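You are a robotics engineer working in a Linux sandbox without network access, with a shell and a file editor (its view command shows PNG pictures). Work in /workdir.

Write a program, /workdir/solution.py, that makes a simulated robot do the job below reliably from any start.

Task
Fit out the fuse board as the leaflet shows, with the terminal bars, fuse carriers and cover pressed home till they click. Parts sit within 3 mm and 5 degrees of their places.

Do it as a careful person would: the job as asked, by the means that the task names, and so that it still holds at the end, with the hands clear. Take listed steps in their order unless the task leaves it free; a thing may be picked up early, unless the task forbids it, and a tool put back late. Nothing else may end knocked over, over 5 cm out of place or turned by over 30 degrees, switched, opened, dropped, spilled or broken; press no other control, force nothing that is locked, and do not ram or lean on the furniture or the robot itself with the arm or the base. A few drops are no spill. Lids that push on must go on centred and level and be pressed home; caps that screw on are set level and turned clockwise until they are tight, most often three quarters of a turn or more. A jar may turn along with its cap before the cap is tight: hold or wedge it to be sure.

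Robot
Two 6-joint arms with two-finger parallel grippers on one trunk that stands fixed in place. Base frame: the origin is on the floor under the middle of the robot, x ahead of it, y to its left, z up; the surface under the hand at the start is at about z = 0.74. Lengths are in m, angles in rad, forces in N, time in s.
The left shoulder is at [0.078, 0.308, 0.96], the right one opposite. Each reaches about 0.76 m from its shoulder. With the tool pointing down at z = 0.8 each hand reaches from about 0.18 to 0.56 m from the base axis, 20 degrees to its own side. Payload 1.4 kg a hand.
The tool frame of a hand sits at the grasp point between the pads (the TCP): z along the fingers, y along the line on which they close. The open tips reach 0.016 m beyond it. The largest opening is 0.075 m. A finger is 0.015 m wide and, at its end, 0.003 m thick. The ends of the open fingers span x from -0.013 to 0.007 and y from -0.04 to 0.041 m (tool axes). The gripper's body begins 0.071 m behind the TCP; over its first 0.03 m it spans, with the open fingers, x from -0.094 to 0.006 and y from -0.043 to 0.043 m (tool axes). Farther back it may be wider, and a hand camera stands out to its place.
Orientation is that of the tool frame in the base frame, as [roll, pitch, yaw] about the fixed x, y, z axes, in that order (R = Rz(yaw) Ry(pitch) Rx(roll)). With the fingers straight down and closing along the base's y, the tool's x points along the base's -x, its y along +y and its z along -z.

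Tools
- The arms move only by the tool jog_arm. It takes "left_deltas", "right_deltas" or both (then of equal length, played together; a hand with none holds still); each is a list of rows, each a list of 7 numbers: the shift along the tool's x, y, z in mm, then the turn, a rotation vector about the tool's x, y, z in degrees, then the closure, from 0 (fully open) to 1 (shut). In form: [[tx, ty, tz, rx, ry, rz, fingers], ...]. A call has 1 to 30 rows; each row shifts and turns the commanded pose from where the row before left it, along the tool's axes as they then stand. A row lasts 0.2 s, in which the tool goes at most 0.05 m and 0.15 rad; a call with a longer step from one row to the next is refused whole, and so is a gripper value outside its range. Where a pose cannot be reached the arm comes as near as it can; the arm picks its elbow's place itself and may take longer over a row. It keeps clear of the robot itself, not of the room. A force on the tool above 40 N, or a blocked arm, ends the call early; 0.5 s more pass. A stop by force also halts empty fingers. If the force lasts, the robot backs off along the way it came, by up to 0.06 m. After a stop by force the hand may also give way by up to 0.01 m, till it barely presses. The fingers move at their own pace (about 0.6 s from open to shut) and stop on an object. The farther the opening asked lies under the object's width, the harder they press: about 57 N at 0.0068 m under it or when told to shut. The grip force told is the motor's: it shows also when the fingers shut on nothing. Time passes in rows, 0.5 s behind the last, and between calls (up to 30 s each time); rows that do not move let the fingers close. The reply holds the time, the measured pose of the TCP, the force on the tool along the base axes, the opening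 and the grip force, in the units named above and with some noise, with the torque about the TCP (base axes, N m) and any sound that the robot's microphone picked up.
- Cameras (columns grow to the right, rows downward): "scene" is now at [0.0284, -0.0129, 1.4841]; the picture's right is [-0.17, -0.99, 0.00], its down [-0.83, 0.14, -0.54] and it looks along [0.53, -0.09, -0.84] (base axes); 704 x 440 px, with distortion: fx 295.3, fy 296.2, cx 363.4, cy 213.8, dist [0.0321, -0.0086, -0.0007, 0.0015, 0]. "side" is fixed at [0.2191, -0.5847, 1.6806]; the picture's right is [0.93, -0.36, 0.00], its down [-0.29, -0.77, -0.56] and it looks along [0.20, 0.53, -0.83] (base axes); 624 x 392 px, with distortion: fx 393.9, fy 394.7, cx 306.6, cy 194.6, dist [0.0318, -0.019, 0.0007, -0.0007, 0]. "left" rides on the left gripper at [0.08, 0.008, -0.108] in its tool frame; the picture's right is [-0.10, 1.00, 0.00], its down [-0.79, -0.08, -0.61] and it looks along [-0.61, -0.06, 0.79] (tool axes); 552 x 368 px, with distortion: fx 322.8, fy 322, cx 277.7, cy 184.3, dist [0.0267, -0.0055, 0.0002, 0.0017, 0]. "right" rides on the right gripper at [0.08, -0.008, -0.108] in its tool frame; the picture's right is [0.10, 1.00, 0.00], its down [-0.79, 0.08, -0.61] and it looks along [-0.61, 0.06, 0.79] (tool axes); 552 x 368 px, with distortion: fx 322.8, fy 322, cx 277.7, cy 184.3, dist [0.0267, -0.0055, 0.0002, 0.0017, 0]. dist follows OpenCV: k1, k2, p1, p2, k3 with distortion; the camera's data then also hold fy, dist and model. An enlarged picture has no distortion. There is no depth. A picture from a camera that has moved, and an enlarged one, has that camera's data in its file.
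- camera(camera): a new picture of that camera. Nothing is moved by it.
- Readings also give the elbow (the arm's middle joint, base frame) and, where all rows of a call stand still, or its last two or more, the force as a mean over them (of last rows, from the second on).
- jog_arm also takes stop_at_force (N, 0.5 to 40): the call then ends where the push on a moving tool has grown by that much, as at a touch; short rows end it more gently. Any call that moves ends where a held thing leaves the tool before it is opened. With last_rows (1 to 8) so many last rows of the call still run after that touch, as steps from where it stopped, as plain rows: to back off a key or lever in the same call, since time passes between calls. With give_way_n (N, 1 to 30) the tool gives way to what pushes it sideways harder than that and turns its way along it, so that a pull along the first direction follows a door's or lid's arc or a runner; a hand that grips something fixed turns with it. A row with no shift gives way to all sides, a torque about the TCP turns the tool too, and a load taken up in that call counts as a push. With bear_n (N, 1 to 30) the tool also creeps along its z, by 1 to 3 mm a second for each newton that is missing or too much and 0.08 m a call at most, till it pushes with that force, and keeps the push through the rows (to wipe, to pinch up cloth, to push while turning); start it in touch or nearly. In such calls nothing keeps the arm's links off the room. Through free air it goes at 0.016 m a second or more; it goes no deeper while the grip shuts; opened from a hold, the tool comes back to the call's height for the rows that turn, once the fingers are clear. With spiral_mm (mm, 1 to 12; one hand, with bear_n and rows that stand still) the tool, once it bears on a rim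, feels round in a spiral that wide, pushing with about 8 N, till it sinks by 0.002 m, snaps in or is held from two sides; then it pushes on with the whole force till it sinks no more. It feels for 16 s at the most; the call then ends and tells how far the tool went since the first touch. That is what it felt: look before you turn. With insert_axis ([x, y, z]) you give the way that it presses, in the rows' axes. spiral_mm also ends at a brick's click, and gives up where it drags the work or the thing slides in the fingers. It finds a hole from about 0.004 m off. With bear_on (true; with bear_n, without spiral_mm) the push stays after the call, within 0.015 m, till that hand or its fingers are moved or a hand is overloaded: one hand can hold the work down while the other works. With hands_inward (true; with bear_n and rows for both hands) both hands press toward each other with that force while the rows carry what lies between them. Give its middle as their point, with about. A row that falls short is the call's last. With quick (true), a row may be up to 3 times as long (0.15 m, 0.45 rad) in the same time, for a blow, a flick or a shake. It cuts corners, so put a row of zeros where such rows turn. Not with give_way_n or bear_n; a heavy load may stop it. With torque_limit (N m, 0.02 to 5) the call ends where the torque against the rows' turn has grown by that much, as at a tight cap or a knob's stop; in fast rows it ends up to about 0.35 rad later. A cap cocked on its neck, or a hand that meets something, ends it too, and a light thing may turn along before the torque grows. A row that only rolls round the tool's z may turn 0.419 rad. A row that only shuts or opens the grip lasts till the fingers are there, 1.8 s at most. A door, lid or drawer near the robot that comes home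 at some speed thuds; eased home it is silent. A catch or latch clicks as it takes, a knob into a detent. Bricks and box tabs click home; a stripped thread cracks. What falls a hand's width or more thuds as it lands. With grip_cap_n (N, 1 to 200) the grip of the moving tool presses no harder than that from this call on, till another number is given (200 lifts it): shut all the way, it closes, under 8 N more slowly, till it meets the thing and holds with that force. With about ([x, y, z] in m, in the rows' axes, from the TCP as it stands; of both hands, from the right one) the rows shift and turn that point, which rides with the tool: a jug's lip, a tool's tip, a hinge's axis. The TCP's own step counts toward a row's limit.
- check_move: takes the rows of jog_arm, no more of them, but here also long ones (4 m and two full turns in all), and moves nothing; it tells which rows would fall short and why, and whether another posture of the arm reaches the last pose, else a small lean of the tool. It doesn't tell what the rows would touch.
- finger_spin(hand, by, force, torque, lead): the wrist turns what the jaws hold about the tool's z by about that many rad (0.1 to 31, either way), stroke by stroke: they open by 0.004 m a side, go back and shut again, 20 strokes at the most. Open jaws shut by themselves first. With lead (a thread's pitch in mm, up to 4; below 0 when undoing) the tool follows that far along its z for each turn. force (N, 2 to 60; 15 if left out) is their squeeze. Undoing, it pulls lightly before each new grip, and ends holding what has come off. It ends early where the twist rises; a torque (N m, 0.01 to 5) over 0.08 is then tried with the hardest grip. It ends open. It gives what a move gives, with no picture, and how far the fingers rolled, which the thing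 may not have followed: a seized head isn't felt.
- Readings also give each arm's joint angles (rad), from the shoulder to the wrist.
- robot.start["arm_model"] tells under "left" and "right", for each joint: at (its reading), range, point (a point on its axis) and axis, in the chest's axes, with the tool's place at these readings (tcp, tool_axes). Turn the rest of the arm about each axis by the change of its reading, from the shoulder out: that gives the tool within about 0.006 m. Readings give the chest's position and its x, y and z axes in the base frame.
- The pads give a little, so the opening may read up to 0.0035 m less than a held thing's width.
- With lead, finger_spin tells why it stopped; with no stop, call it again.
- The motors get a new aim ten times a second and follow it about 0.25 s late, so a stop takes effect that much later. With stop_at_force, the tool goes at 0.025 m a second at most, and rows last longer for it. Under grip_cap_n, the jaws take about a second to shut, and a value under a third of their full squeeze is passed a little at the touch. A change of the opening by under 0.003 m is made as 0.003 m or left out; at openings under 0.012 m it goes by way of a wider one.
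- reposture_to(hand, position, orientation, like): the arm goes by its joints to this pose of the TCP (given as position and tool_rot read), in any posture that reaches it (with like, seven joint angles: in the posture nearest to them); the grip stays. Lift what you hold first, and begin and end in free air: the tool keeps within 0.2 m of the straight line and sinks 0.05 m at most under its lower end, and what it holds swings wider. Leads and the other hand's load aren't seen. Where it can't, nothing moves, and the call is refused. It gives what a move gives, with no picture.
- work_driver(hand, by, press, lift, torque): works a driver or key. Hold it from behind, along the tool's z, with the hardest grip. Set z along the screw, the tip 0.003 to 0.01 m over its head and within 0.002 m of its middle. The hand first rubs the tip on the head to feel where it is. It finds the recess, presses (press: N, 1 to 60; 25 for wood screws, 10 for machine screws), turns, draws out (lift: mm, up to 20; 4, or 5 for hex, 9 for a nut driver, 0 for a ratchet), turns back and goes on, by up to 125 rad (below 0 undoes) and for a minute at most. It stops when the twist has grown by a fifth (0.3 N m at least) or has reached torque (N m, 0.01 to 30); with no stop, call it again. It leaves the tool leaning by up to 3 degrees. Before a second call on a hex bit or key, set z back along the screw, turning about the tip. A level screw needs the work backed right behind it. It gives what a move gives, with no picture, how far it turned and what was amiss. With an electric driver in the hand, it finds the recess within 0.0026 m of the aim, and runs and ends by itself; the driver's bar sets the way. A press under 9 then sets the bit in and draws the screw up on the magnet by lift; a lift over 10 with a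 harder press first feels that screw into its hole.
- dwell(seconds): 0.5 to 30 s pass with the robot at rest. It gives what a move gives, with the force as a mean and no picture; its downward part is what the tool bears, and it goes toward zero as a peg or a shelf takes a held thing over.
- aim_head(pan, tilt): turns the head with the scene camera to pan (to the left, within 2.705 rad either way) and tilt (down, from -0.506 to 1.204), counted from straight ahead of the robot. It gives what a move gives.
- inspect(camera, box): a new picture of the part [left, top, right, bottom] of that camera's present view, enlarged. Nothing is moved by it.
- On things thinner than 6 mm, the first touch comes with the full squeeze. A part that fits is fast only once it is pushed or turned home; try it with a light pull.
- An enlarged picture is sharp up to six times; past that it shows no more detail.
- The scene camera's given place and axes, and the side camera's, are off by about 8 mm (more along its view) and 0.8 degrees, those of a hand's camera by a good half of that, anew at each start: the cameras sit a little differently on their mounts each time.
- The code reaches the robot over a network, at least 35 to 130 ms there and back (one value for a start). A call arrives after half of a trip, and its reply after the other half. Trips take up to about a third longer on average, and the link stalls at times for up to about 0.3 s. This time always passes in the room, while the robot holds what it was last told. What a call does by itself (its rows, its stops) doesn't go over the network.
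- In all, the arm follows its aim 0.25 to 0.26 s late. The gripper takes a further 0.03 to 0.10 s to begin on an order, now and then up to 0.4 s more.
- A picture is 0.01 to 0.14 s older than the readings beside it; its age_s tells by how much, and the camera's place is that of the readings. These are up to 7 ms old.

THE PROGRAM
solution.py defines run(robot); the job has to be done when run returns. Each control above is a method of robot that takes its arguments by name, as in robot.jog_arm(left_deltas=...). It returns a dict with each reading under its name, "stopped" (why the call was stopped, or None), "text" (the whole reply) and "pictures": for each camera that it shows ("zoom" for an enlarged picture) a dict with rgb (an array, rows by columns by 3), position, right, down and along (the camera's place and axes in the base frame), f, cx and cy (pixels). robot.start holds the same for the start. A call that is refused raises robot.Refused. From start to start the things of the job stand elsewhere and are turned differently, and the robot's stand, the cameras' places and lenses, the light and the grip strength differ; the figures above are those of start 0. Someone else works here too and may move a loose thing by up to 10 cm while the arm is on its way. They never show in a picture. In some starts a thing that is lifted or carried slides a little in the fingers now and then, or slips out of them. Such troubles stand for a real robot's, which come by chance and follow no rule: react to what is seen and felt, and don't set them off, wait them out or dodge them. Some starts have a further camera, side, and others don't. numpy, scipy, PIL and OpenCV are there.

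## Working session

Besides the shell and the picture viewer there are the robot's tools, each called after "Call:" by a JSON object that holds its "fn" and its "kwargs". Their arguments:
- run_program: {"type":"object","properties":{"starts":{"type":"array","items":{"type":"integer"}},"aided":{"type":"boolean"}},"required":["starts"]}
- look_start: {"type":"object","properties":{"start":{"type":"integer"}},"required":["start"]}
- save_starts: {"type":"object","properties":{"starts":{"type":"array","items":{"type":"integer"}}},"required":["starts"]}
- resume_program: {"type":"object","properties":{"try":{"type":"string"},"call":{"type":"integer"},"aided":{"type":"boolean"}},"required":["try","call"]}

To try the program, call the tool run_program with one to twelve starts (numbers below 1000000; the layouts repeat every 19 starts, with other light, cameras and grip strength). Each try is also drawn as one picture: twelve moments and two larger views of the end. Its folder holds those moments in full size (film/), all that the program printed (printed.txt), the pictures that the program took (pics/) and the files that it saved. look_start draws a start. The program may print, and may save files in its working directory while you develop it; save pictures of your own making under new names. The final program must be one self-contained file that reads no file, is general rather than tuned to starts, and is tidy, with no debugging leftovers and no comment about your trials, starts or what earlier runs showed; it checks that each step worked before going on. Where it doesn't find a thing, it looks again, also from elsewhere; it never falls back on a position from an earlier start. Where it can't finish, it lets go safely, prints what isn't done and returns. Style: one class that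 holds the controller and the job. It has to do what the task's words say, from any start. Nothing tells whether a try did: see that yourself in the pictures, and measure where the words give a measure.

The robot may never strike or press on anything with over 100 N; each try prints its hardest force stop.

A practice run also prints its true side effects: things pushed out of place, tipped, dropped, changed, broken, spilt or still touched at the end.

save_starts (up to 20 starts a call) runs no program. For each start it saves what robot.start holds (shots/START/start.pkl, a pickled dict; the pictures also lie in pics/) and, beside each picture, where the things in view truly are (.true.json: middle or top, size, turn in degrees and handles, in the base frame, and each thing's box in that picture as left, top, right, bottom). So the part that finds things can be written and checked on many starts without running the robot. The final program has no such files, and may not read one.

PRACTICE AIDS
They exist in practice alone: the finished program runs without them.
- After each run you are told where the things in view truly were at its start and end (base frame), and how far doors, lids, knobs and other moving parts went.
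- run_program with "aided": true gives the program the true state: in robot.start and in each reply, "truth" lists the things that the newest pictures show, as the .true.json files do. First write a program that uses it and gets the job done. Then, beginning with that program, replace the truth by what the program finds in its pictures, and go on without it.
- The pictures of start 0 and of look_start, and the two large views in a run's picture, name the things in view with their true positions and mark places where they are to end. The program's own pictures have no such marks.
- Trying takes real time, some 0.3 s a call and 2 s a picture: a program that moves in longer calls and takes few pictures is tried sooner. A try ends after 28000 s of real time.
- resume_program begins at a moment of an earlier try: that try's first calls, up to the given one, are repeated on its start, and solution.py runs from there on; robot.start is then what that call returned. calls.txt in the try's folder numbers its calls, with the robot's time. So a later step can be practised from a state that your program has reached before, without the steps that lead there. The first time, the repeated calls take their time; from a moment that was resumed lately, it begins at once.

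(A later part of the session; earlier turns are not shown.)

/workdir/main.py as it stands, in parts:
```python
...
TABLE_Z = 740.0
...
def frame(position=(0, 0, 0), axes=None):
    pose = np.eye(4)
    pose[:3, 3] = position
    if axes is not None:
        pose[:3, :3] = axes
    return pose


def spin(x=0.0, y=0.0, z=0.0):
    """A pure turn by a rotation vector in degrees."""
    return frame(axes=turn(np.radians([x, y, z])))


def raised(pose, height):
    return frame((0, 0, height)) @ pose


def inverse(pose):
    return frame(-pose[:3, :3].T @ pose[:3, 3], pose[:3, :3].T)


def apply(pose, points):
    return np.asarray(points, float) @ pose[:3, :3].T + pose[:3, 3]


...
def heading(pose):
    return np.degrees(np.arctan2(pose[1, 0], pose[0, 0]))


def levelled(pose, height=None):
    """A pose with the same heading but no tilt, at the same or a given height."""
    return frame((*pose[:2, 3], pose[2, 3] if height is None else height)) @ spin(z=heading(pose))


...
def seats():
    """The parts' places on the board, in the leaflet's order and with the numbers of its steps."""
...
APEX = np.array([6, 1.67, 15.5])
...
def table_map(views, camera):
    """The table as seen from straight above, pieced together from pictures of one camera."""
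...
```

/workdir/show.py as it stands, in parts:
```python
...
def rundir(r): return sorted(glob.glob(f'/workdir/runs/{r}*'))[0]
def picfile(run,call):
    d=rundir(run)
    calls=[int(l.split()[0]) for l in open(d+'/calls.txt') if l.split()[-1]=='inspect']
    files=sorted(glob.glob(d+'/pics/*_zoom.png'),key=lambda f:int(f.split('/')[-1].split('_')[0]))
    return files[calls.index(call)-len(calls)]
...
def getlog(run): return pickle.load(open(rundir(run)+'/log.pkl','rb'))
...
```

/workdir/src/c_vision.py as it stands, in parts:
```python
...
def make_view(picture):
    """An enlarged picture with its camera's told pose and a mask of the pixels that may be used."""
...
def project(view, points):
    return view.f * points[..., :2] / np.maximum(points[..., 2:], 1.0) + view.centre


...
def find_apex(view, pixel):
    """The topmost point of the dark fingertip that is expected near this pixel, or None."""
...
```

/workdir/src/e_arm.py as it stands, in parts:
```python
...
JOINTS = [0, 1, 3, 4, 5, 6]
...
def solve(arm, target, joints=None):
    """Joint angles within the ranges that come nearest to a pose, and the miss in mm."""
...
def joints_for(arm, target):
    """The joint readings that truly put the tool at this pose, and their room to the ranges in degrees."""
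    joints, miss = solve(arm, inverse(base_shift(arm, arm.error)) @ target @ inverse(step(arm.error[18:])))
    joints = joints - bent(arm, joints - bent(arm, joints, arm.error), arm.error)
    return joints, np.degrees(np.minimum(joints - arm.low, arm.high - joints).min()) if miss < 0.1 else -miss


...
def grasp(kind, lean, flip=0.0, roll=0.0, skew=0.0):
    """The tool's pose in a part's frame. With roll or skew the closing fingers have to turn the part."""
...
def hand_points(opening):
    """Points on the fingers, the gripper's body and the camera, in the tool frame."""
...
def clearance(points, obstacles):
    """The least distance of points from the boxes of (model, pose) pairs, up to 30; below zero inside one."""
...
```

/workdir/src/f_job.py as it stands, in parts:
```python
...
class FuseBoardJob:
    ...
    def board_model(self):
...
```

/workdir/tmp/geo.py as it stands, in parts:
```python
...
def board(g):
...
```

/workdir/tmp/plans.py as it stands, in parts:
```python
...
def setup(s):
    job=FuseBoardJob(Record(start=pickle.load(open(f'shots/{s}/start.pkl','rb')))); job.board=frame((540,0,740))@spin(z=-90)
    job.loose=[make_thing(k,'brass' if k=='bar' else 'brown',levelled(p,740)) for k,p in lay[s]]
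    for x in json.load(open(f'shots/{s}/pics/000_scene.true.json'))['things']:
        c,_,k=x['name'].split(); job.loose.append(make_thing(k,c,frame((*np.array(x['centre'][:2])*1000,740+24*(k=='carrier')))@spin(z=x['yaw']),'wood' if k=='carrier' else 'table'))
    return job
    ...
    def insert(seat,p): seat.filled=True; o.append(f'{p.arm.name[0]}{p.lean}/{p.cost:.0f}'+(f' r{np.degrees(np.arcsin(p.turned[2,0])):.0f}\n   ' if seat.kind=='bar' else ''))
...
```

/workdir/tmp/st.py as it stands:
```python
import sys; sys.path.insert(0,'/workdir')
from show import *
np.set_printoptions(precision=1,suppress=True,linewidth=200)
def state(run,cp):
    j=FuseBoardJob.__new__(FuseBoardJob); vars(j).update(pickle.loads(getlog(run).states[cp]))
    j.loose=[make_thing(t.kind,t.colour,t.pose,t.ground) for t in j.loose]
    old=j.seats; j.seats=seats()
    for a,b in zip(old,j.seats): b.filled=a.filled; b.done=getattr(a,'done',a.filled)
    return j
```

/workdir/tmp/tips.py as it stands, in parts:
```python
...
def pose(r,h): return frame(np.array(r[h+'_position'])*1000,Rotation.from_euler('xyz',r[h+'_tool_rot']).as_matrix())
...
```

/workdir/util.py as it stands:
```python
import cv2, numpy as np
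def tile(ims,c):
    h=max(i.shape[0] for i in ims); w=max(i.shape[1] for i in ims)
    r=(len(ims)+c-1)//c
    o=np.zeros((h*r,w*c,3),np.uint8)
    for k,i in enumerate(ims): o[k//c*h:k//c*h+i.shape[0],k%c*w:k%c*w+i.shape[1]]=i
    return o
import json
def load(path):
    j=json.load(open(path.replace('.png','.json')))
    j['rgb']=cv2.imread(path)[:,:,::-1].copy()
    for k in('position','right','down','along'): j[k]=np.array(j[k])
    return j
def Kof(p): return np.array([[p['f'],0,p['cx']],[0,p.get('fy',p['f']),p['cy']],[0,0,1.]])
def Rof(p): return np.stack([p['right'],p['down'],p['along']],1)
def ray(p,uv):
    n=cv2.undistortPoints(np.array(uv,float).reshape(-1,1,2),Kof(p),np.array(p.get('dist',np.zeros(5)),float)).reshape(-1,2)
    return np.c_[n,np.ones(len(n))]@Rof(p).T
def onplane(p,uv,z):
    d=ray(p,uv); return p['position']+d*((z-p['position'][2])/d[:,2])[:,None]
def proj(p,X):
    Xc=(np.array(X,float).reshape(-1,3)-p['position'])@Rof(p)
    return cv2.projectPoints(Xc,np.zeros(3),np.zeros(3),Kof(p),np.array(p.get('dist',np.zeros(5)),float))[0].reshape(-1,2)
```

View /workdir/runs/026_start24/film.png

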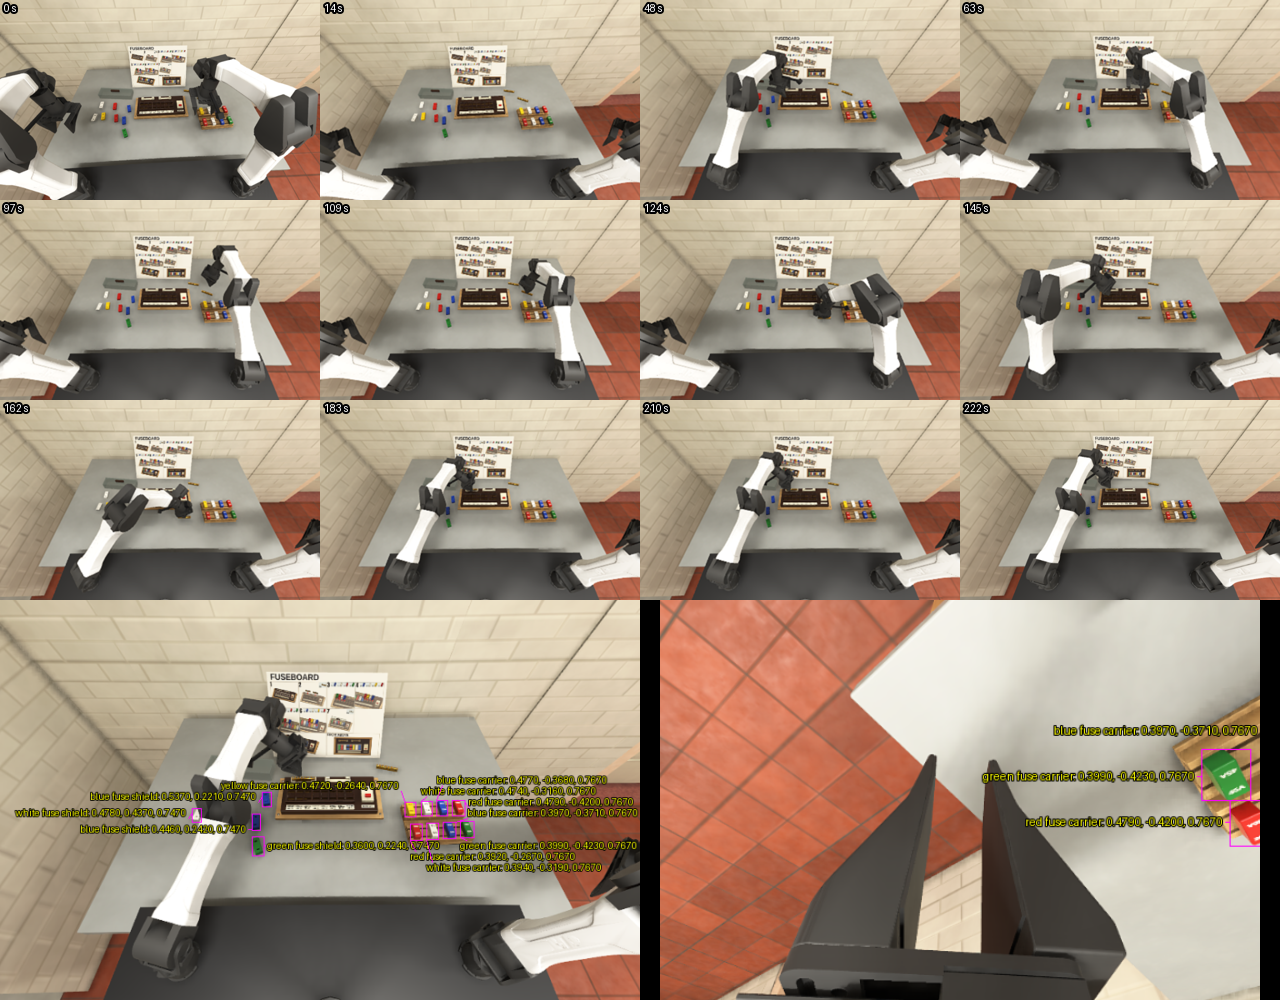

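```bash
cd /workdir && python3 - <<'EOF'
import sys; sys.path.insert(0,'tmp')
from st import *
from plans import setup
import glob
for run in ['022','024','026_start20','026_start24','026_start26']:
    L=getlog(run)
    for arm in ('left','right'):
        d=np.array([(np.degrees(r[arm+'_joint angles'][3]),np.hypot(*r[arm+'_ft_force'][:2])) for n,name,k,r in L.calls if arm+'_deltas' in k and np.abs(np.array(k[arm+'_deltas'])[:,:6]).max()>0]).reshape(-1,2)
        print(run,arm,' '.join(f'{lo}-{hi}:{d[(d[:,0]>=lo)&(d[:,0]<hi),1].max(initial=0):.0f}({((d[:,0]>=lo)&(d[:,0]<hi)).sum()})' for lo,hi in ((14,26),(26,30),(30,34),(34,38),(38,45),(45,55),(55,70),(70,120))))
j=setup(0)
for k,seat in enumerate(j.seats[:2]):
    arm=j.arms[k]
    print(seat.name)
    for lean in (-45,-40,-35,-30,-25,25,30,35,40,44,48,52,56):
        o=[]
        for roll in (0,2,4,6,8):
            best=(-99,0,0)
            for flip,sg in product((0,180),(1,-1)):
                tool=j.board@seat.pose@spin(z=flip)@spin(y=sg*roll)@grasp('bar',lean)
                q,room=joints_for(arm,tool)
                if room>best[0]: best=(room,np.degrees(q[2]),np.degrees(joints_for(arm,raised(tool,25))[0][2]),clearance(apply(raised(tool,1),hand_points(12)),[(j.board_model(),j.board)]))
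            o.append('%4.0f q3 %3.0f/%3.0f c%4.1f'%best)
        print(lean,' | '.join(o))
EOF
```

```text
022 left 14-26:3(2) 26-30:0(0) 30-34:10(7) 34-38:13(29) 38-45:14(41) 45-55:11(20) 55-70:10(6) 70-120:6(40)
022 right 14-26:11(9) 26-30:11(1) 30-34:14(10) 34-38:13(3) 38-45:11(21) 45-55:0(0) 55-70:6(1) 70-120:6(111)
024 left 14-26:3(1) 26-30:0(0) 30-34:0(0) 34-38:0(0) 38-45:13(1) 45-55:0(0) 55-70:5(10) 70-120:7(15)
024 right 14-26:7(7) 26-30:0(0) 30-34:12(1) 34-38:15(9) 38-45:14(65) 45-55:12(56) 55-70:7(10) 70-120:6(32)
026_start20 left 14-26:35(1) 26-30:34(18) 30-34:9(4) 34-38:11(7) 38-45:12(3) 45-55:9(1) 55-70:6(1) 70-120:8(50)
026_start20 right 14-26:6(2) 26-30:0(0) 30-34:6(1) 34-38:8(1) 38-45:8(4) 45-55:8(1) 55-70:10(1) 70-120:3(14)
026_start24 left 14-26:0(0) 26-30:35(12) 30-34:13(6) 34-38:14(1) 38-45:15(3) 45-55:0(0) 55-70:12(2) 70-120:7(14)
026_start24 right 14-26:3(2) 26-30:0(0) 30-34:4(2) 34-38:5(3) 38-45:12(2) 45-55:3(1) 55-70:0(0) 70-120:6(14)
026_start26 left 14-26:0(0) 26-30:9(1) 30-34:0(0) 34-38:0(0) 38-45:0(0) 45-55:9(1) 55-70:9(1) 70-120:4(6)
026_start26 right 14-26:28(19) 26-30:10(3) 30-34:0(0) 34-38:0(0) 38-45:0(0) 45-55:2(1) 55-70:8(1) 70-120:10(13)
terminal bar 1
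-45   20 q3  35/ 34 c-1.1 |   20 q3  41/ 41 c-1.1 |   20 q3  47/ 46 c-1.1 |   20 q3  51/ 51 c-1.1 |   20 q3  55/ 55 c-1.1
-40   19 q3  33/ 31 c 1.5 |   19 q3  41/ 39 c 1.2 |   19 q3  46/ 45 c 0.9 |   19 q3  51/ 51 c 0.7 |   19 q3  56/ 55 c 0.5
-35   16 q3  30/ 27 c 3.9 |   18 q3  39/ 37 c 3.6 |   18 q3  46/ 44 c 3.4 |   18 q3  51/ 50 c 3.1 |   18 q3  55/ 54 c 2.9
-30   11 q3  25/ 18 c 6.0 |   18 q3  37/ 34 c 5.8 |   17 q3  44/ 42 c 5.6 |   17 q3  50/ 48 c 5.4 |   17 q3  55/ 53 c 5.2
-25   -2 q3  14/ 14 c 6.0 |   17 q3  33/ 29 c 5.8 |   17 q3  41/ 39 c 5.6 |   16 q3  48/ 46 c 5.4 |   16 q3  53/ 52 c 5.2
25  -53 q3  14/ 14 c 6.0 |  -31 q3  14/ 14 c 5.8 |   -7 q3  14/ 14 c 5.6 |   18 q3  32/ 23 c 5.4 |   27 q3  41/ 37 c 5.2
30  -35 q3  14/ 14 c 6.0 |  -13 q3  14/ 14 c 5.8 |   14 q3  28/ 14 c 5.6 |   25 q3  39/ 34 c 5.4 |   33 q3  47/ 43 c 5.2
35  -19 q3  14/ 14 c 6.0 |    8 q3  22/ 14 c 5.8 |   22 q3  36/ 31 c 5.6 |   31 q3  45/ 41 c 5.4 |   37 q3  51/ 48 c 5.2
40   -4 q3  14/ 14 c 6.0 |   18 q3  32/ 26 c 5.8 |   28 q3  42/ 38 c 5.6 |   35 q3  49/ 46 c 5.4 |   40 q3  54/ 52 c 5.2
44   11 q3  25/ 14 c 6.0 |   23 q3  37/ 33 c 5.8 |   31 q3  45/ 42 c 5.6 |   37 q3  51/ 49 c 5.4 |   43 q3  57/ 54 c 5.2
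48   18 q3  32/ 26 c 6.0 |   27 q3  41/ 38 c 5.8 |   34 q3  48/ 45 c 5.6 |   39 q3  53/ 51 c 5.4 |   43 q3  58/ 56 c 5.2
52   22 q3  36/ 32 c 6.0 |   30 q3  44/ 41 c 5.8 |   36 q3  50/ 48 c 5.6 |   38 q3  55/ 53 c 5.4 |   38 q3  60/ 58 c 5.2
56   25 q3  39/ 37 c 6.0 |   32 q3  46/ 44 c 5.8 |   34 q3  52/ 50 c 5.6 |   34 q3  56/ 55 c 5.4 |   34 q3  61/ 59 c 5.2
terminal bar 2
-45   11 q3  33/ 32 c-1.1 |   11 q3  40/ 39 c-1.1 |   11 q3  45/ 45 c-1.1 |   11 q3  50/ 49 c-1.1 |   11 q3  54/ 54 c-1.1
-40   11 q3  27/ 25 c 1.5 |   11 q3  36/ 35 c 1.2 |   11 q3  43/ 42 c 0.9 |   11 q3  48/ 47 c 0.7 |   11 q3  53/ 52 c 0.5
-35   -2 q3  14/ 14 c 3.9 |   11 q3  32/ 29 c 3.6 |   11 q3  40/ 38 c 3.4 |   11 q3  46/ 45 c 3.1 |   11 q3  51/ 50 c 2.9
-30  -15 q3  14/ 14 c 6.0 |   10 q3  24/ 14 c 5.8 |   11 q3  36/ 33 c 5.6 |   11 q3  43/ 41 c 5.4 |   11 q3  49/ 47 c 5.2
-25  -30 q3  14/ 14 c 6.0 |   -9 q3  14/ 14 c 5.8 |   10 q3  29/ 23 c 5.6 |   10 q3  39/ 36 c 5.4 |   10 q3  45/ 43 c 5.2Traceback (most recent call last):
  File "<stdin>", line 22, in <module>
TypeError: not enough arguments for format string
```

```bash
cd /workdir && cat > tmp/aims.py <<'EOF'
import sys; sys.path.insert(0,'/workdir'); sys.path.insert(0,'/workdir/tmp')
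from st import *
np.set_printoptions(precision=0,suppress=True,linewidth=220)
def aims(run,name):
    L=getlog(run); cp=min(L.states); j=state(run,cp); arm=j.arms[name=='right']; aim=arm.aim; arm.low[2]=np.radians(14); prev=None
    for n,fn,k,r in L.calls:
        if n<=cp: prev=r; continue
        rows=k.get(name+'_deltas'); q=np.array(r[name+'_joint angles'])[JOINTS]; qs=[]
        if rows:
            for row in rows: aim=aim@frame(row[:3])@spin(*row[3:6]); qs.append(solve(arm,aim,q)[0])
        if fn=='reposture_to' and k['hand']==name: aim=frame(np.array(k['position'])*1000,Rotation.from_euler('xyz',k['orientation']).as_matrix()); qs=[solve(arm,aim,q)[0]]
        if qs: yield n,np.degrees(qs),np.degrees(q),r
if __name__=='__main__':
    for n,qs,q,r in aims(sys.argv[1],sys.argv[2]):
        if int(sys.argv[3])<=n<=int(sys.argv[4]): print(n,'cmd q3',qs[-10:,2],'q3',q[2].round(),'lead',(qs[-1]-q).round(1)[1:4].tolist(),'F',np.array(r[sys.argv[2]+'_ft_force']),(r['stopped'] or '')[:17])
EOF
python3 tmp/aims.py 026_start24 left 74 101; python3 tmp/aims.py 026_start20 left 84 94; python3 tmp/aims.py 026_start26 right 57 70; python3 -c "
import pickle,numpy as np
s=pickle.load(open('shots/0/start.pkl','rb')); print(np.degrees(s['arm_model']['left']['range']).round())"
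```

```text
74 cmd q3 [34. 35. 34. 35. 34. 34.] q3 34.0 lead [-0.7, 0.6, -0.7] F [-3.  1. -1.] 
76 cmd q3 [31. 31. 30. 31. 30. 31.] q3 32.0 lead [0.1, -1.1, 0.4] F [-13.   2.  -1.] 
77 cmd q3 [32. 33. 33. 33. 34. 34. 33. 34. 33. 34.] q3 33.0 lead [0.2, 0.3, -0.4] F [ 5. -0.  2.] 
78 cmd q3 [34. 35. 35. 34. 35.] q3 34.0 lead [1.1, 1.1, 0.9] F [-5.  1.  2.] 
79 cmd q3 [34. 34.] q3 32.0 lead [-0.9, 1.9, -0.7] F [ 2. -0.  1.] 
80 cmd q3 [34. 34. 34.] q3 34.0 lead [-0.5, 0.1, 0.1] F [ 4. -1. -1.] 
81 cmd q3 [33. 32. 32. 31. 30. 29. 27. 28.] q3 28.0 lead [0.4, -0.5, 0.3] F [-4.  1. -0.] 
82 cmd q3 [28.] q3 28.0 lead [0.5, -0.5, 0.3] F [-3.  1. -0.] 
83 cmd q3 [23. 19. 15.] q3 29.0 lead [1.4, -14.2, 7.0] F [-2.  2.  1.] stopped in row 3 
84 cmd q3 [29.] q3 31.0 lead [-0.1, -1.2, 0.6] F [10. -1. -2.] 
85 cmd q3 [29. 29. 29. 29. 29. 28. 28.] q3 28.0 lead [-0.5, -0.3, 2.0] F [ 4. -0. -0.] 
86 cmd q3 [29. 27. 28.] q3 29.0 lead [0.1, -1.2, 1.1] F [ 8. -2. -1.] 
87 cmd q3 [29. 28. 28.] q3 28.0 lead [0.1, -0.2, 1.8] F [ 4. -1.  0.] 
88 cmd q3 [24. 19. 15.] q3 29.0 lead [2.2, -13.8, 14.3] F [11. -2. -0.] stopped in row 3 
89 cmd q3 [30.] q3 29.0 lead [-1.5, 1.0, -1.0] F [11. -2. -1.] 
90 cmd q3 [29. 27. 26. 23. 21. 22.] q3 29.0 lead [0.0, -6.9, 5.2] F [-9.  1. -4.] stopped in row 6 
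91 cmd q3 [29.] q3 30.0 lead [1.0, -0.9, 1.2] F [0. 1. 1.] 
92 cmd q3 [29. 28. 27. 27. 25. 24. 22. 23.] q3 29.0 lead [0.3, -5.9, 5.7] F [11. -2. -0.] stopped in row 8 
93 cmd q3 [30.] q3 30.0 lead [-1.3, 0.3, 0.0] F [-1.  0. -1.] 
94 cmd q3 [29. 28. 27. 25. 23. 24.] q3 29.0 lead [1.0, -5.1, 6.8] F [-34.   6.  -9.] 
95 cmd q3 [25. 23. 24.] q3 32.0 lead [1.8, -8.5, 7.7] F [8. 0. 1.] stopped in row 2 
96 cmd q3 [33.] q3 31.0 lead [-2.5, 1.5, -0.5] F [12. -2. -1.] 
97 cmd q3 [31. 29. 27. 25. 26.] q3 29.0 lead [1.8, -3.1, 3.1] F [-9.  2. -2.] 
98 cmd q3 [20. 15.] q3 30.0 lead [1.6, -14.3, 13.1] F [-4.  1. -3.] stopped in row 2 
99 cmd q3 [30.] q3 30.0 lead [-0.8, 0.7, -0.3] F [ 3. -1.  2.] 
100 cmd q3 [25. 20. 16.] q3 28.0 lead [3.0, -12.2, 13.7] F [11. -3.  1.] stopped in row 3 
101 cmd q3 [27.] q3 28.0 lead [-0.1, -1.1, -0.2] F [ 2. -0. -1.] 
84 cmd q3 [34. 34. 33. 34. 33. 34.] q3 34.0 lead [-0.5, -0.6, -0.1] F [ 6. -1. -2.] 
85 cmd q3 [33. 34. 33. 34. 33. 33.] q3 33.0 lead [-0.0, -0.2, -0.0] F [-6.  2. -1.] 
87 cmd q3 [26. 27. 25. 27. 25. 26.] q3 27.0 lead [-0.1, -0.6, -0.3] F [ 8. -3. -2.] 
88 cmd q3 [26. 27. 25. 27. 25. 26.] q3 29.0 lead [0.9, -2.8, 0.9] F [-30.   6.  -2.] 
89 cmd q3 [24. 25. 23. 25. 23. 24.] q3 30.0 lead [1.5, -5.8, 1.2] F [10. -1. -2.] stopped in row 2 
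90 cmd q3 [30.] q3 30.0 lead [-0.4, -0.3, 0.0] F [ 9. -2. -1.] 
91 cmd q3 [28. 26. 23. 19. 14. 16.] q3 27.0 lead [4.2, -11.1, 6.4] F [2. 0. 0.] stopped in row 6 
92 cmd q3 [27.] q3 28.0 lead [-0.5, -0.3, 0.1] F [-1.  1.  0.] 
93 cmd q3 [27. 27. 26. 26. 24. 25.] q3 27.0 lead [0.3, -2.2, 1.1] F [-10.   3.  -1.] 
94 cmd q3 [22.] q3 30.0 lead [1.7, -7.9, 2.2] F [-33.   7.  -5.] 
57 cmd q3 [67. 61. 56. 50. 44. 38. 32. 26. 20. 15.] q3 21.0 lead [3.9, -6.6, 4.2] F [-8. -1.  1.] 
58 cmd q3 [19. 22. 26.] q3 23.0 lead [-1.9, 2.6, -2.4] F [ 3.  1. -1.] 
60 cmd q3 [26. 25. 25. 25. 24. 22. 23.] q3 24.0 lead [0.2, -0.9, -0.6] F [-17.  -3.  -1.] 
61 cmd q3 [24. 22. 23.] q3 25.0 lead [-0.3, -1.7, -0.4] F [-25.  -6.  -2.] 
62 cmd q3 [24. 22. 23.] q3 23.0 lead [-1.0, -0.5, -0.6] F [ 0.  0. -2.] 
63 cmd q3 [19. 15.] q3 23.0 lead [0.3, -8.6, 1.9] F [ 9.  0. -1.] stopped in row 2 
64 cmd q3 [24.] q3 25.0 lead [0.5, -1.1, 0.1] F [-7. -1. -1.] 
65 cmd q3 [24. 24. 23. 23. 22. 19. 21.] q3 25.0 lead [-0.8, -4.1, -0.5] F [-14.  -2.  -5.] 
66 cmd q3 [22. 19. 21.] q3 24.0 lead [-2.4, -2.9, -2.0] F [ 8.  1. -1.] stopped in row 3 
67 cmd q3 [24.] q3 22.0 lead [0.1, 1.4, -0.5] F [-10.  -2.   0.] 
68 cmd q3 [25. 25. 26. 27. 27. 27. 28. 26. 27.] q3 28.0 lead [-0.3, -0.8, 0.4] F [-9. -2. -1.] 
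69 cmd q3 [28. 26. 27.] q3 28.0 lead [0.3, -1.0, 0.6] F [-3. -0. -1.] 
70 cmd q3 [23. 19. 14.] q3 22.0 lead [2.4, -8.0, 8.9] F [-9. -2. -5.] 
[[-148.  173.]
 [ -88.  118.]
 [   0.    0.]
 [   2.  175.]
 [ -88.   88.]
 [   2.  178.]
 [-118.  118.]]
```

```bash
cd /workdir && python3 - <<'EOF'
import sys; sys.path.insert(0,'tmp')
from aims import *
for run,name in (('022','right'),('022','left'),('025','left'),('025','right'),('026_start24','right'),('026_start20','right')):
    for n,qs,q,r in aims(run,name):
        if min(qs[:,2].min(),q[2])<30: print(run,name,n,'cmd q3',qs[-8:,2],'q',q.round(),'lead',(qs[-1]-q).round(1)[1:4].tolist(),'F',np.array(r[name+'_ft_force']),(r['stopped'] or '')[:17])
EOF
```

```text
022 right 32 cmd q3 [46. 46. 46. 46. 47. 41. 35. 30.] q [-15.  67.  30.  63.  59. -72.] lead [0.4, -0.5, 0.2] F [-9.  3. -1.] 
022 right 33 cmd q3 [24. 19. 14.] q [-15.  73.  19.  68.  59. -72.] lead [2.3, -4.2, 2.3] F [-2.  0.  1.] 
022 right 34 cmd q3 [20. 25. 31. 36.] q [-15.  72.  35.  53.  59. -72.] lead [-0.8, 1.0, -0.7] F [-4.  1.  0.] 
022 right 44 cmd q3 [34. 29. 25.] q [-15.  70.  30.  62.  59. -73.] lead [1.5, -5.4, 2.7] F [-8.  2. -3.] 
022 right 45 cmd q3 [ 86.  89.  92.  95.  98. 101. 104. 104.] q [ 19.  29. 103.  37.  58. -70.] lead [-0.9, 0.3, -0.3] F [ 4. -0. -2.] 
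022 right 98 cmd q3 [68. 62. 56. 50. 44. 38. 32. 26.] q [  5.  72.  24.  56.  58. -68.] lead [-0.6, 1.7, -1.0] F [-11.   0.  -0.] 
022 right 99 cmd q3 [20.] q [  5.  75.  18.  58.  58. -68.] lead [-0.5, 1.4, -0.6] F [-3. -0.  1.] 
022 right 100 cmd q3 [23. 25. 28. 31. 34. 36.] q [  5.  74.  36.  43.  58. -68.] lead [-0.7, 0.7, -0.7] F [ 6.  0. -0.] 
022 right 109 cmd q3 [32. 26. 19. 15.] q [  5.  74.  19.  60.  58. -69.] lead [1.5, -4.3, 1.6] F [-6. -1. -1.] 
022 right 110 cmd q3 [89. 90. 92. 93. 95. 96. 98. 99.] q [ 37.  26.  99.  50. 118.  63.] lead [-0.6, 0.3, 0.0] F [ 4.  4. -2.] 
022 right 129 cmd q3 [28. 26. 25. 23. 22. 20. 19. 17.] q [16. 74. 19. 80. 60. 96.] lead [1.2, -2.4, 0.5] F [-2.  0. -1.] 
022 right 130 cmd q3 [16. 14. 14. 14.] q [ 14.  75.  21.  77.  57. 105.] lead [2.4, -6.3, 3.1] F [ 8.  2. -2.] 
022 right 131 cmd q3 [18. 18. 21. 22. 25. 26.] q [ 14.  83.  21.  68.  56. 104.] lead [-3.7, 5.6, -3.7] F [ 7.  2. -4.] 
022 right 132 cmd q3 [27. 28. 26. 28. 26. 27.] q [ 14.  80.  24.  65.  56. 103.] lead [-1.7, 3.1, -2.0] F [ 7.  0. -1.] 
022 right 142 cmd q3 [33. 33. 33. 32. 32. 31. 30. 31.] q [ 14.  77.  29.  61.  56. 104.] lead [-1.0, 1.7, -1.0] F [-11.  -1.   2.] 
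022 right 144 cmd q3 [25. 19. 15.] q [ 14.  76.  20.  73.  56. 105.] lead [2.0, -4.5, 2.0] F [-6. -2.  0.] 
022 right 145 cmd q3 [63. 65. 67. 70. 72. 74. 76. 78.] q [-39.  28.  78.  72.  80.  16.] lead [-0.5, 0.1, 0.1] F [ 3. -2.  2.] 
022 right 380 cmd q3 [30. 18.] q [ 51.  68.  31.  42. 127.  34.] lead [13.5, -12.5, 15.4] F [ -9. -12.  -1.] 
022 right 381 cmd q3 [ 81.  84.  86.  89.  92.  95.  97. 100.] q [-23.  14. 119.   8.  64. -30.] lead [6.4, -18.7, 23.6] F [ 5. -1.  0.] 
022 left 67 cmd q3 [48. 45. 42. 39. 35. 33. 29. 29.] q [ 13.  70.  32.  64.  49. -71.] lead [1.1, -2.5, 1.3] F [-4. -0. -0.] 
022 left 96 cmd q3 [26. 20. 14.] q [ 14.  71.  22.  74.  49. -70.] lead [3.3, -7.7, 3.9] F [ 3. -1. -1.] 
022 left 97 cmd q3 [ 82.  85.  88.  92.  94.  98. 101. 101.] q [-61.  10. 100.  71.  91. -16.] lead [-0.2, 0.7, -0.9] F [2. 2. 2.] 
022 left 231 cmd q3 [62. 56. 51. 45. 40. 34. 29. 29.] q [29. 66. 32. 68. 98. 29.] lead [2.3, -3.7, 1.9] F [ 9. -4.  0.] 
022 left 350 cmd q3 [32. 26. 20. 15.] q [ 43.  71.  17.  65. 114.  38.] lead [1.3, -2.4, 1.3] F [-2.  2.  0.] 
022 left 351 cmd q3 [70. 73. 75. 78. 80. 83. 85. 88.] q [-45.  19.  88.  69.  95.  -7.] lead [-0.1, -0.1, 0.1] F [4. 3. 1.] 
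025 left 703 cmd q3 [44. 38. 32. 26. 20. 15.] q [  4.  75.  18.  39. 109.  16.] lead [1.6, -3.5, 1.9] F [-3.  1. -1.] 
025 left 704 cmd q3 [20. 26. 31.] q [  4.  74.  32.  25. 109.  16.] lead [-0.6, -1.0, -0.0] F [-7.  0. -0.] 
025 left 706 cmd q3 [31. 31. 31. 31. 31. 31. 31.] q [  4.  78.  28.  25. 109.  16.] lead [-1.8, 2.5, -1.4] F [-4.  0.  0.] 
025 left 707 cmd q3 [31. 31. 31. 31. 31. 31.] q [  4.  77.  29.  24. 109.  16.] lead [-1.6, 2.0, -1.0] F [-1.  0. -0.] 
025 left 708 cmd q3 [30. 30. 31. 30. 31. 30.] q [  4.  77.  27.  25. 109.  16.] lead [-1.7, 3.2, -1.3] F [-2.  1. -0.] 
025 left 709 cmd q3 [32. 32. 32. 32. 32. 32.] q [  4.  77.  29.  24. 109.  16.] lead [-2.2, 3.1, -1.5] F [ 2. -1. -1.] 
025 left 710 cmd q3 [32. 31. 32. 31. 32. 32.] q [  4.  77.  29.  25. 109.  16.] lead [-1.9, 2.6, -1.3] F [ 5. -1. -1.] 
025 left 715 cmd q3 [33. 32. 32. 31. 31. 31. 30. 29.] q [  4.  78.  28.  27. 109.  16.] lead [-2.3, 1.4, -2.1] F [-12.   1.  -1.] 
025 left 717 cmd q3 [25. 22. 17. 14.] q [  3.  76.  17.  48. 108.  15.] lead [-1.1, -2.2, 0.3] F [-3. -1. -1.] 
025 left 718 cmd q3 [114. 118. 121. 124. 127. 130. 133. 133.] q [ 42.  -8. 132.  14. 122.  31.] lead [-0.9, 0.5, -1.3] F [ 2. -1. -1.] 
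025 left 740 cmd q3 [67. 61. 55. 49. 42. 36. 30. 30.] q [ 32.  63.  28.  72. 102.  31.] lead [-1.7, 2.5, -1.4] F [-4.  3. -3.] 
025 left 743 cmd q3 [30. 30. 30. 30. 30. 30.] q [ 32.  63.  27.  72. 102.  31.] lead [-1.8, 2.5, -1.4] F [-2.  2. -2.] 
025 left 757 cmd q3 [31. 25. 19. 14.] q [ 31.  66.  17.  82. 101.  31.] lead [1.1, -2.5, 1.5] F [-2.  0. -0.] 
025 left 758 cmd q3 [77. 80. 83. 86. 89. 92. 95. 98.] q [-58.  12.  97.  71.  92. -13.] lead [-0.7, 1.0, -0.8] F [4. 5. 2.] 
025 right 699 cmd q3 [29. 23. 18. 15.] q [27. 65. 21. 83. 96. 22.] lead [3.5, -6.7, 3.5] F [ 4.  3. -0.] 
025 right 700 cmd q3 [ 79.  82.  85.  88.  91.  94.  97. 100.] q [-57.  11. 100.  71.  91. -17.] lead [-0.4, 0.2, -0.1] F [ 4. -4.  2.] 
026_start24 right 34 cmd q3 [21. 20. 19. 18. 16. 16. 14. 15.] q [ -1.  73.  16.  85.  76. -61.] lead [1.3, -0.9, 0.6] F [-0. -0.  1.] 
026_start24 right 35 cmd q3 [19. 24. 29. 33.] q [ -1.  72.  31.  70.  76. -62.] lead [-1.1, 2.0, -0.9] F [ 4. -1.  0.] 
026_start24 right 45 cmd q3 [28. 23. 18. 16.] q [ -1.  75.  18.  83.  76. -62.] lead [1.0, -2.6, 1.1] F [-3. -0. -1.] 
026_start24 right 46 cmd q3 [ 67.  73.  79.  85.  91.  97. 103. 103.] q [ 27.  28. 103.  43.  76. -61.] lead [-0.6, -0.3, 0.2] F [-5. -3. -2.] 
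026_start20 right 36 cmd q3 [42. 37. 31. 25. 19. 15.] q [  8.  73.  17.  72.  80. -72.] lead [2.5, -2.9, 2.2] F [0. 1. 0.] 
026_start20 right 37 cmd q3 [18. 20. 24. 26. 29. 31.] q [  8.  72.  33.  58.  81. -73.] lead [0.7, -1.9, 0.6] F [-6. -1. -0.] 
026_start20 right 46 cmd q3 [32. 26. 20.] q [  8.  72.  25.  67.  80. -74.] lead [1.5, -5.1, 2.0] F [-6. -0. -2.] 
026_start20 right 47 cmd q3 [ 84.  87.  90.  93.  96.  98. 101. 101.] q [ 28.  29. 102.  44.  77. -61.] lead [-0.7, -0.3, 0.4] F [ 2.  1. -1.] 
```

```bash
cd /workdir && python3 show.py 026_start26 35,47,59 3 100,0,452,280 1.25 && cp tmp/a.png tmp/b1.png && python3 show.py 026_start20 86,115,117 3 100,0,452,280 1.25 && cp tmp/a.png tmp/b2.png && python3 show.py 026_start21 7,9,11 3 60,0,500,280 1 && cp tmp/a.png tmp/b3.png; python3 show.py 026_start25 7,9,11 3 60,0,500,280 1 && python3 -c "
import cv2,numpy as np
cv2.imwrite('tmp/a.png',np.vstack([cv2.imread(f'tmp/{n}.png')[:,:1320] for n in ('b1','b2','b3','a')]))"; cat runs/026_start21/calls.txt
```

```text
1 1.2 s jog_arm
2 2.4 s jog_arm
3 2.4 s inspect
4 4.8 s jog_arm
5 6.0 s jog_arm
6 7.8 s jog_arm
7 7.9 s inspect
8 9.1 s jog_arm
9 9.2 s inspect
10 11.4 s jog_arm
11 11.4 s inspect
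12 12.8 s jog_arm
13 12.8 s inspect
14 13.6 s jog_arm
15 15.8 s jog_arm
```

View /workdir/tmp/a.png

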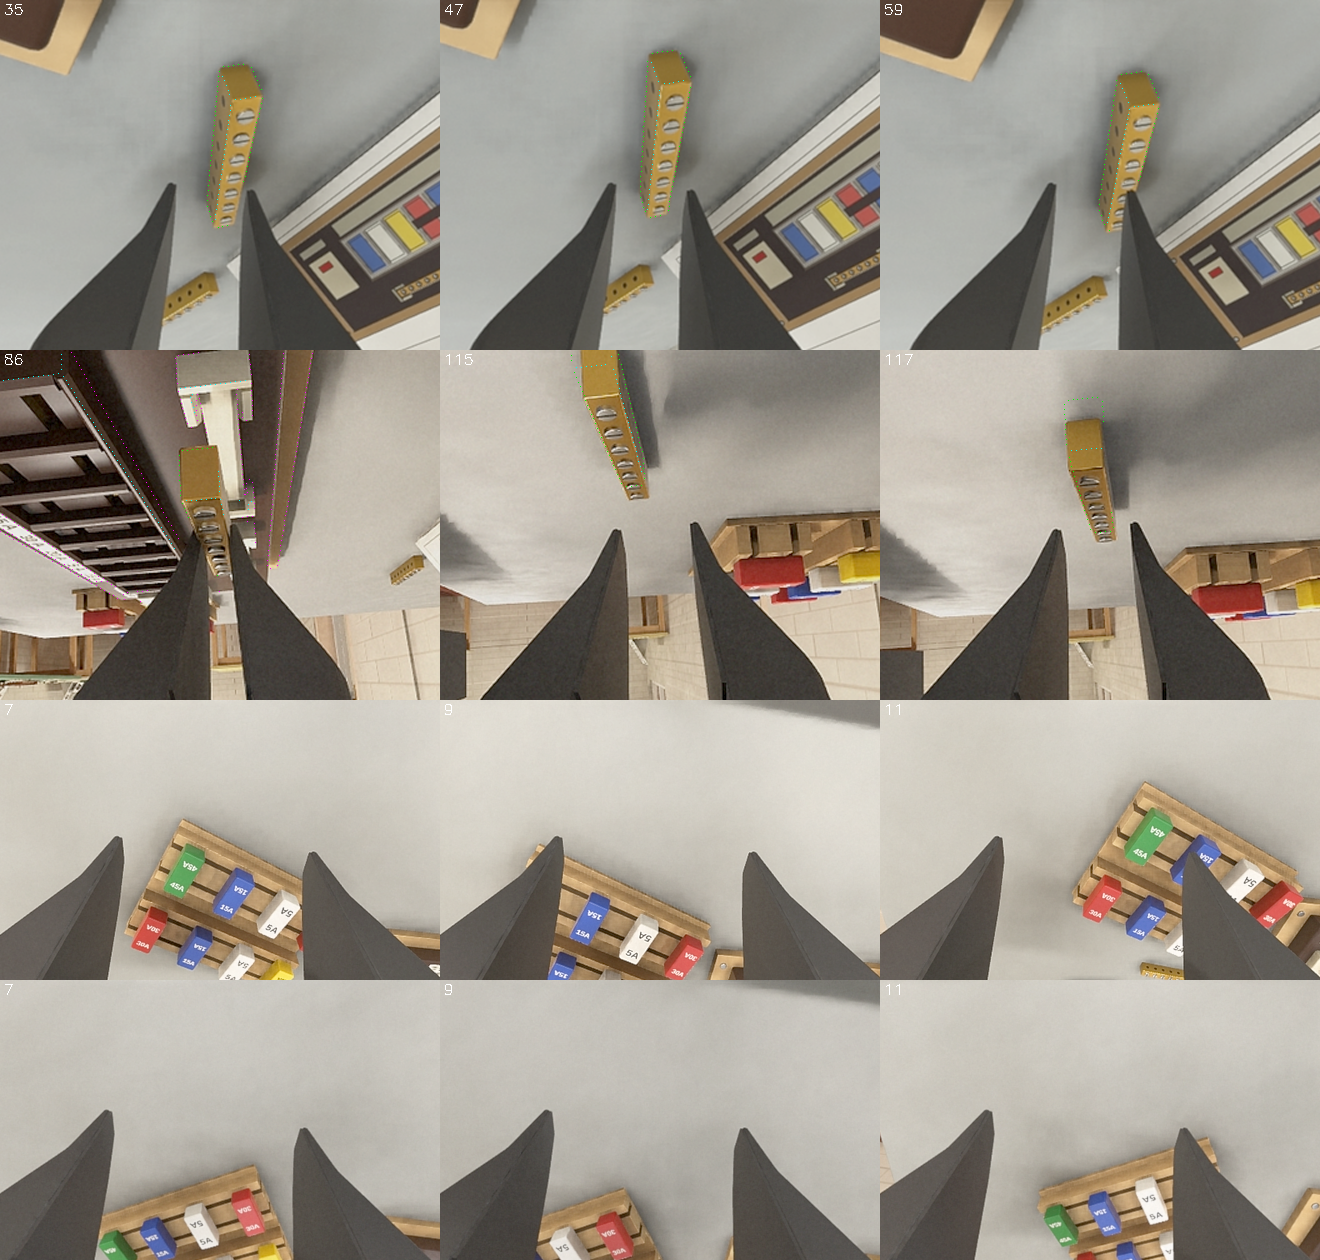

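```bash
cd /workdir && cat > tmp/eye.py <<'EOF'
import sys; sys.path.insert(0,'/workdir'); sys.path.insert(0,'/workdir/tmp')
from st import *
import glob
for d in sorted(glob.glob('runs/026*')):
    run=d.split('/')[1]; L=getlog(run); calls={n:(k,r) for n,_,k,r in L.calls}
    ins=[int(l.split()[0]) for l in open(d+'/calls.txt') if l.split()[-1]=='inspect' and int(l.split()[0])<14]
    for c in ins:
        if c-1 not in calls or 'pan' in calls[c-1][0]: continue
        k,r=calls[c-1]; name=list(k)[0].split('_')[0]
        view=make_view(load(picfile(run,c)))
        read=frame(np.array(r[name+'_position'])*1000,Rotation.from_euler('xyz',r[name+'_tool_rot']).as_matrix())
        told=inverse(view.told)@read; tips=(APEX+(0,r[name+'_opening']*500,0))*[(1,-1,1),(1,1,1)]
        px=project(view,apply(told,tips)); f=[find_apex(view,p) for p in px]
        print(run,c,name,round(view.f),px.ravel(),[None if a is None else (a-p).round(1).tolist() for a,p in zip(f,px)])
EOF
python3 tmp/eye.py
```

```text
026_start20 3 left 328 [191.1 157.1 369.5 142.1] [None, [-6.1, -10.2]]
026_start20 5 left 328 [189.9 157.3 368.7 142.3] [[-6.2, -9.5], [-5.2, -10.5]]
026_start20 9 right 328 [189.  136.  368.1 151.4] [[-5.4, 11.2], None]
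026_start20 11 right 328 [189.1 136.2 367.7 151.7] [[-5.5, 11.0], [-3.1, 12.8]]
026_start21 3 left 328 [190.7 154.3 370.  139.3] [[-19.5, 1.5], [-20.9, 1.0]]
026_start21 7 right 328 [187.1 140.2 365.4 155.3] [None, None]
026_start21 9 right 328 [187.9 141.1 366.  156.2] [None, [6.6, -5.0]]
026_start21 11 right 328 [188.  140.5 365.8 155.6] [None, None]
026_start21 13 right 328 [187.6 140.8 365.6 155.8] [None, None]
026_start22 3 left 328 [190.9 153.  371.  137.6] [None, [-17.8, -4.2]]
026_start22 5 left 328 [190.6 154.3 370.3 138.5] [[-14.1, -5.5], [-17.0, -5.0]]
026_start22 9 right 328 [187.9 141.6 365.9 156.5] [[0.6, -7.0], [8.1, -5.2]]
026_start23 3 left 328 [191.  156.3 369.6 141. ] [None, [-4.8, 1.5]]
026_start23 5 left 328 [192.8 156.2 372.3 140.9] [[-24.7, -12.8], [-7.5, 1.8]]
026_start23 7 left 328 [189.8 155.6 368.8 140.5] [[2.0, 3.2], [-4.0, 2.0]]
026_start23 11 right 328 [186.9 137.5 365.8 152.4] [[-2.2, 16.2], [-12.3, 16.0]]
026_start24 3 left 328 [192.5 154.3 372.  138.3] [None, [-15.8, -2.8]]
026_start24 5 left 328 [190.5 154.6 370.3 139.1] [[-13.0, -3.0], [-14.1, -3.5]]
026_start24 9 right 328 [186.9 142.6 364.7 157.1] [None, [7.8, -3.5]]
026_start24 11 right 328 [186.4 140.6 364.6 155.4] [[-3.6, -4.0], [7.5, -1.8]]
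026_start25 3 left 328 [190.3 155.8 370.8 140.4] [[5.9, -1.2], [6.6, -1.2]]
026_start25 7 right 328 [186.6 138.8 365.5 153.8] [None, [-1.9, -6.5]]
026_start25 9 right 328 [187.1 138.2 365.9 153.2] [None, [-2.2, -6.0]]
026_start25 11 right 328 [187.2 138.7 365.9 153.7] [None, None]
026_start25 13 right 328 [186.8 141.  365.8 155.8] [None, [-2.2, -8.5]]
026_start26 3 left 328 [190.5 157.2 369.7 142.5] [None, [0.3, 3.5]]
026_start26 5 left 328 [191.8 155.5 371.2 140.7] [[3.9, 5.5], [-1.2, 5.5]]
026_start26 9 right 328 [185.2 137.2 364.5 152.7] [[-8.1, 3.5], [-7.4, 3.5]]
026_start27 3 left 328 [190.7 156.5 369.3 141.3] [[-13.8, -12.0], [-2.1, -13.5]]
026_start27 7 right 328 [187.3 136.6 366.2 151.6] [[1.4, 5.5], [-3.0, 5.2]]
```

```bash
cd /workdir && cat > tmp/maps.py <<'EOF'
import sys; sys.path.insert(0,'/workdir'); sys.path.insert(0,'/workdir/tmp')
from st import *
def chart_of(run):
    L=getlog(run); d=rundir(run)
    n=[int(l.split()[0]) for l in L.lines if ' survey ' in l][0]
    views=[make_view(load(picfile(run,c))) for c in (n-2,n-1,n)]
    f=[f for f in L.fits if f['call']==n-3][0]; v=make_view(load(picfile(run,n-3)))
    board=levelled(v.told@f['fit'].pose,TABLE_Z); head=board@inverse(f['fit'].pose)
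    return views,head,board
if __name__=='__main__':
    ims=[]
    for run in sys.argv[1:]:
        views,head,board=chart_of(run); print(run,board[:2,3],heading(board).round(1))
        ch=table_map(views,head); im=ch.image+1.5*ch.image.mean(2,keepdims=True)
        im=np.clip(im,0,255).astype(np.uint8).transpose(1,0,2)[::-1,::-1,::-1].copy()
        for x in range(300,900,100): cv2.line(im,(0,(860-x)//2),(15,(860-x)//2),(0,0,255))
        ims.append(im)
    cv2.imwrite('tmp/a.png',tile(ims,2))
EOF
python3 tmp/maps.py 026_start20 026_start22 026_start23 026_start24 026_start26 026_start27
```

```text
026_start20 [548.9   1. ] -88.8
026_start22 [546.9   1.5] -89.9
026_start23 [539.3  -6.7] -90.7
026_start24 [552.9   4.8] -89.6
026_start26 [543.8   7.2] -89.7
026_start27 [537.7 -21.2] -89.8
```

View /workdir/tmp/a.png

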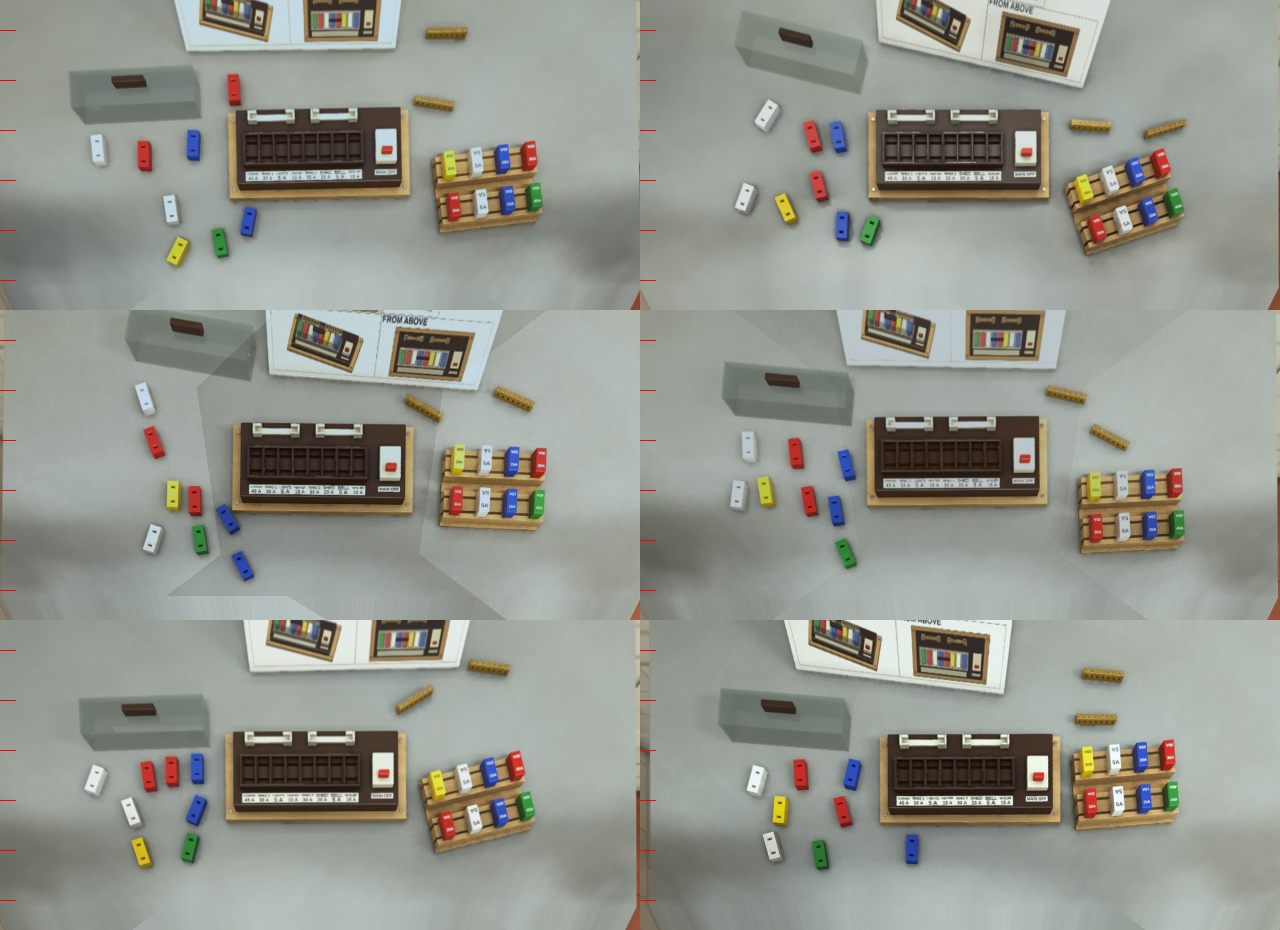

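```bash
cd /workdir && python3 - <<'EOF'
import sys; sys.path.insert(0,'tmp')
from maps import *
run='026_start22'; views,head,board=chart_of(run); L=getlog(run)
n=[int(l.split()[0]) for l in L.lines if ' survey ' in l][0]
im=cv2.imread(picfile(run,n-4)); print(im.shape)
cv2.imwrite('tmp/a.png',cv2.resize(im[30:200,260:460],None,fx=5,fy=5,interpolation=cv2.INTER_CUBIC))
EOF
```

```text
(442, 704, 3)
```

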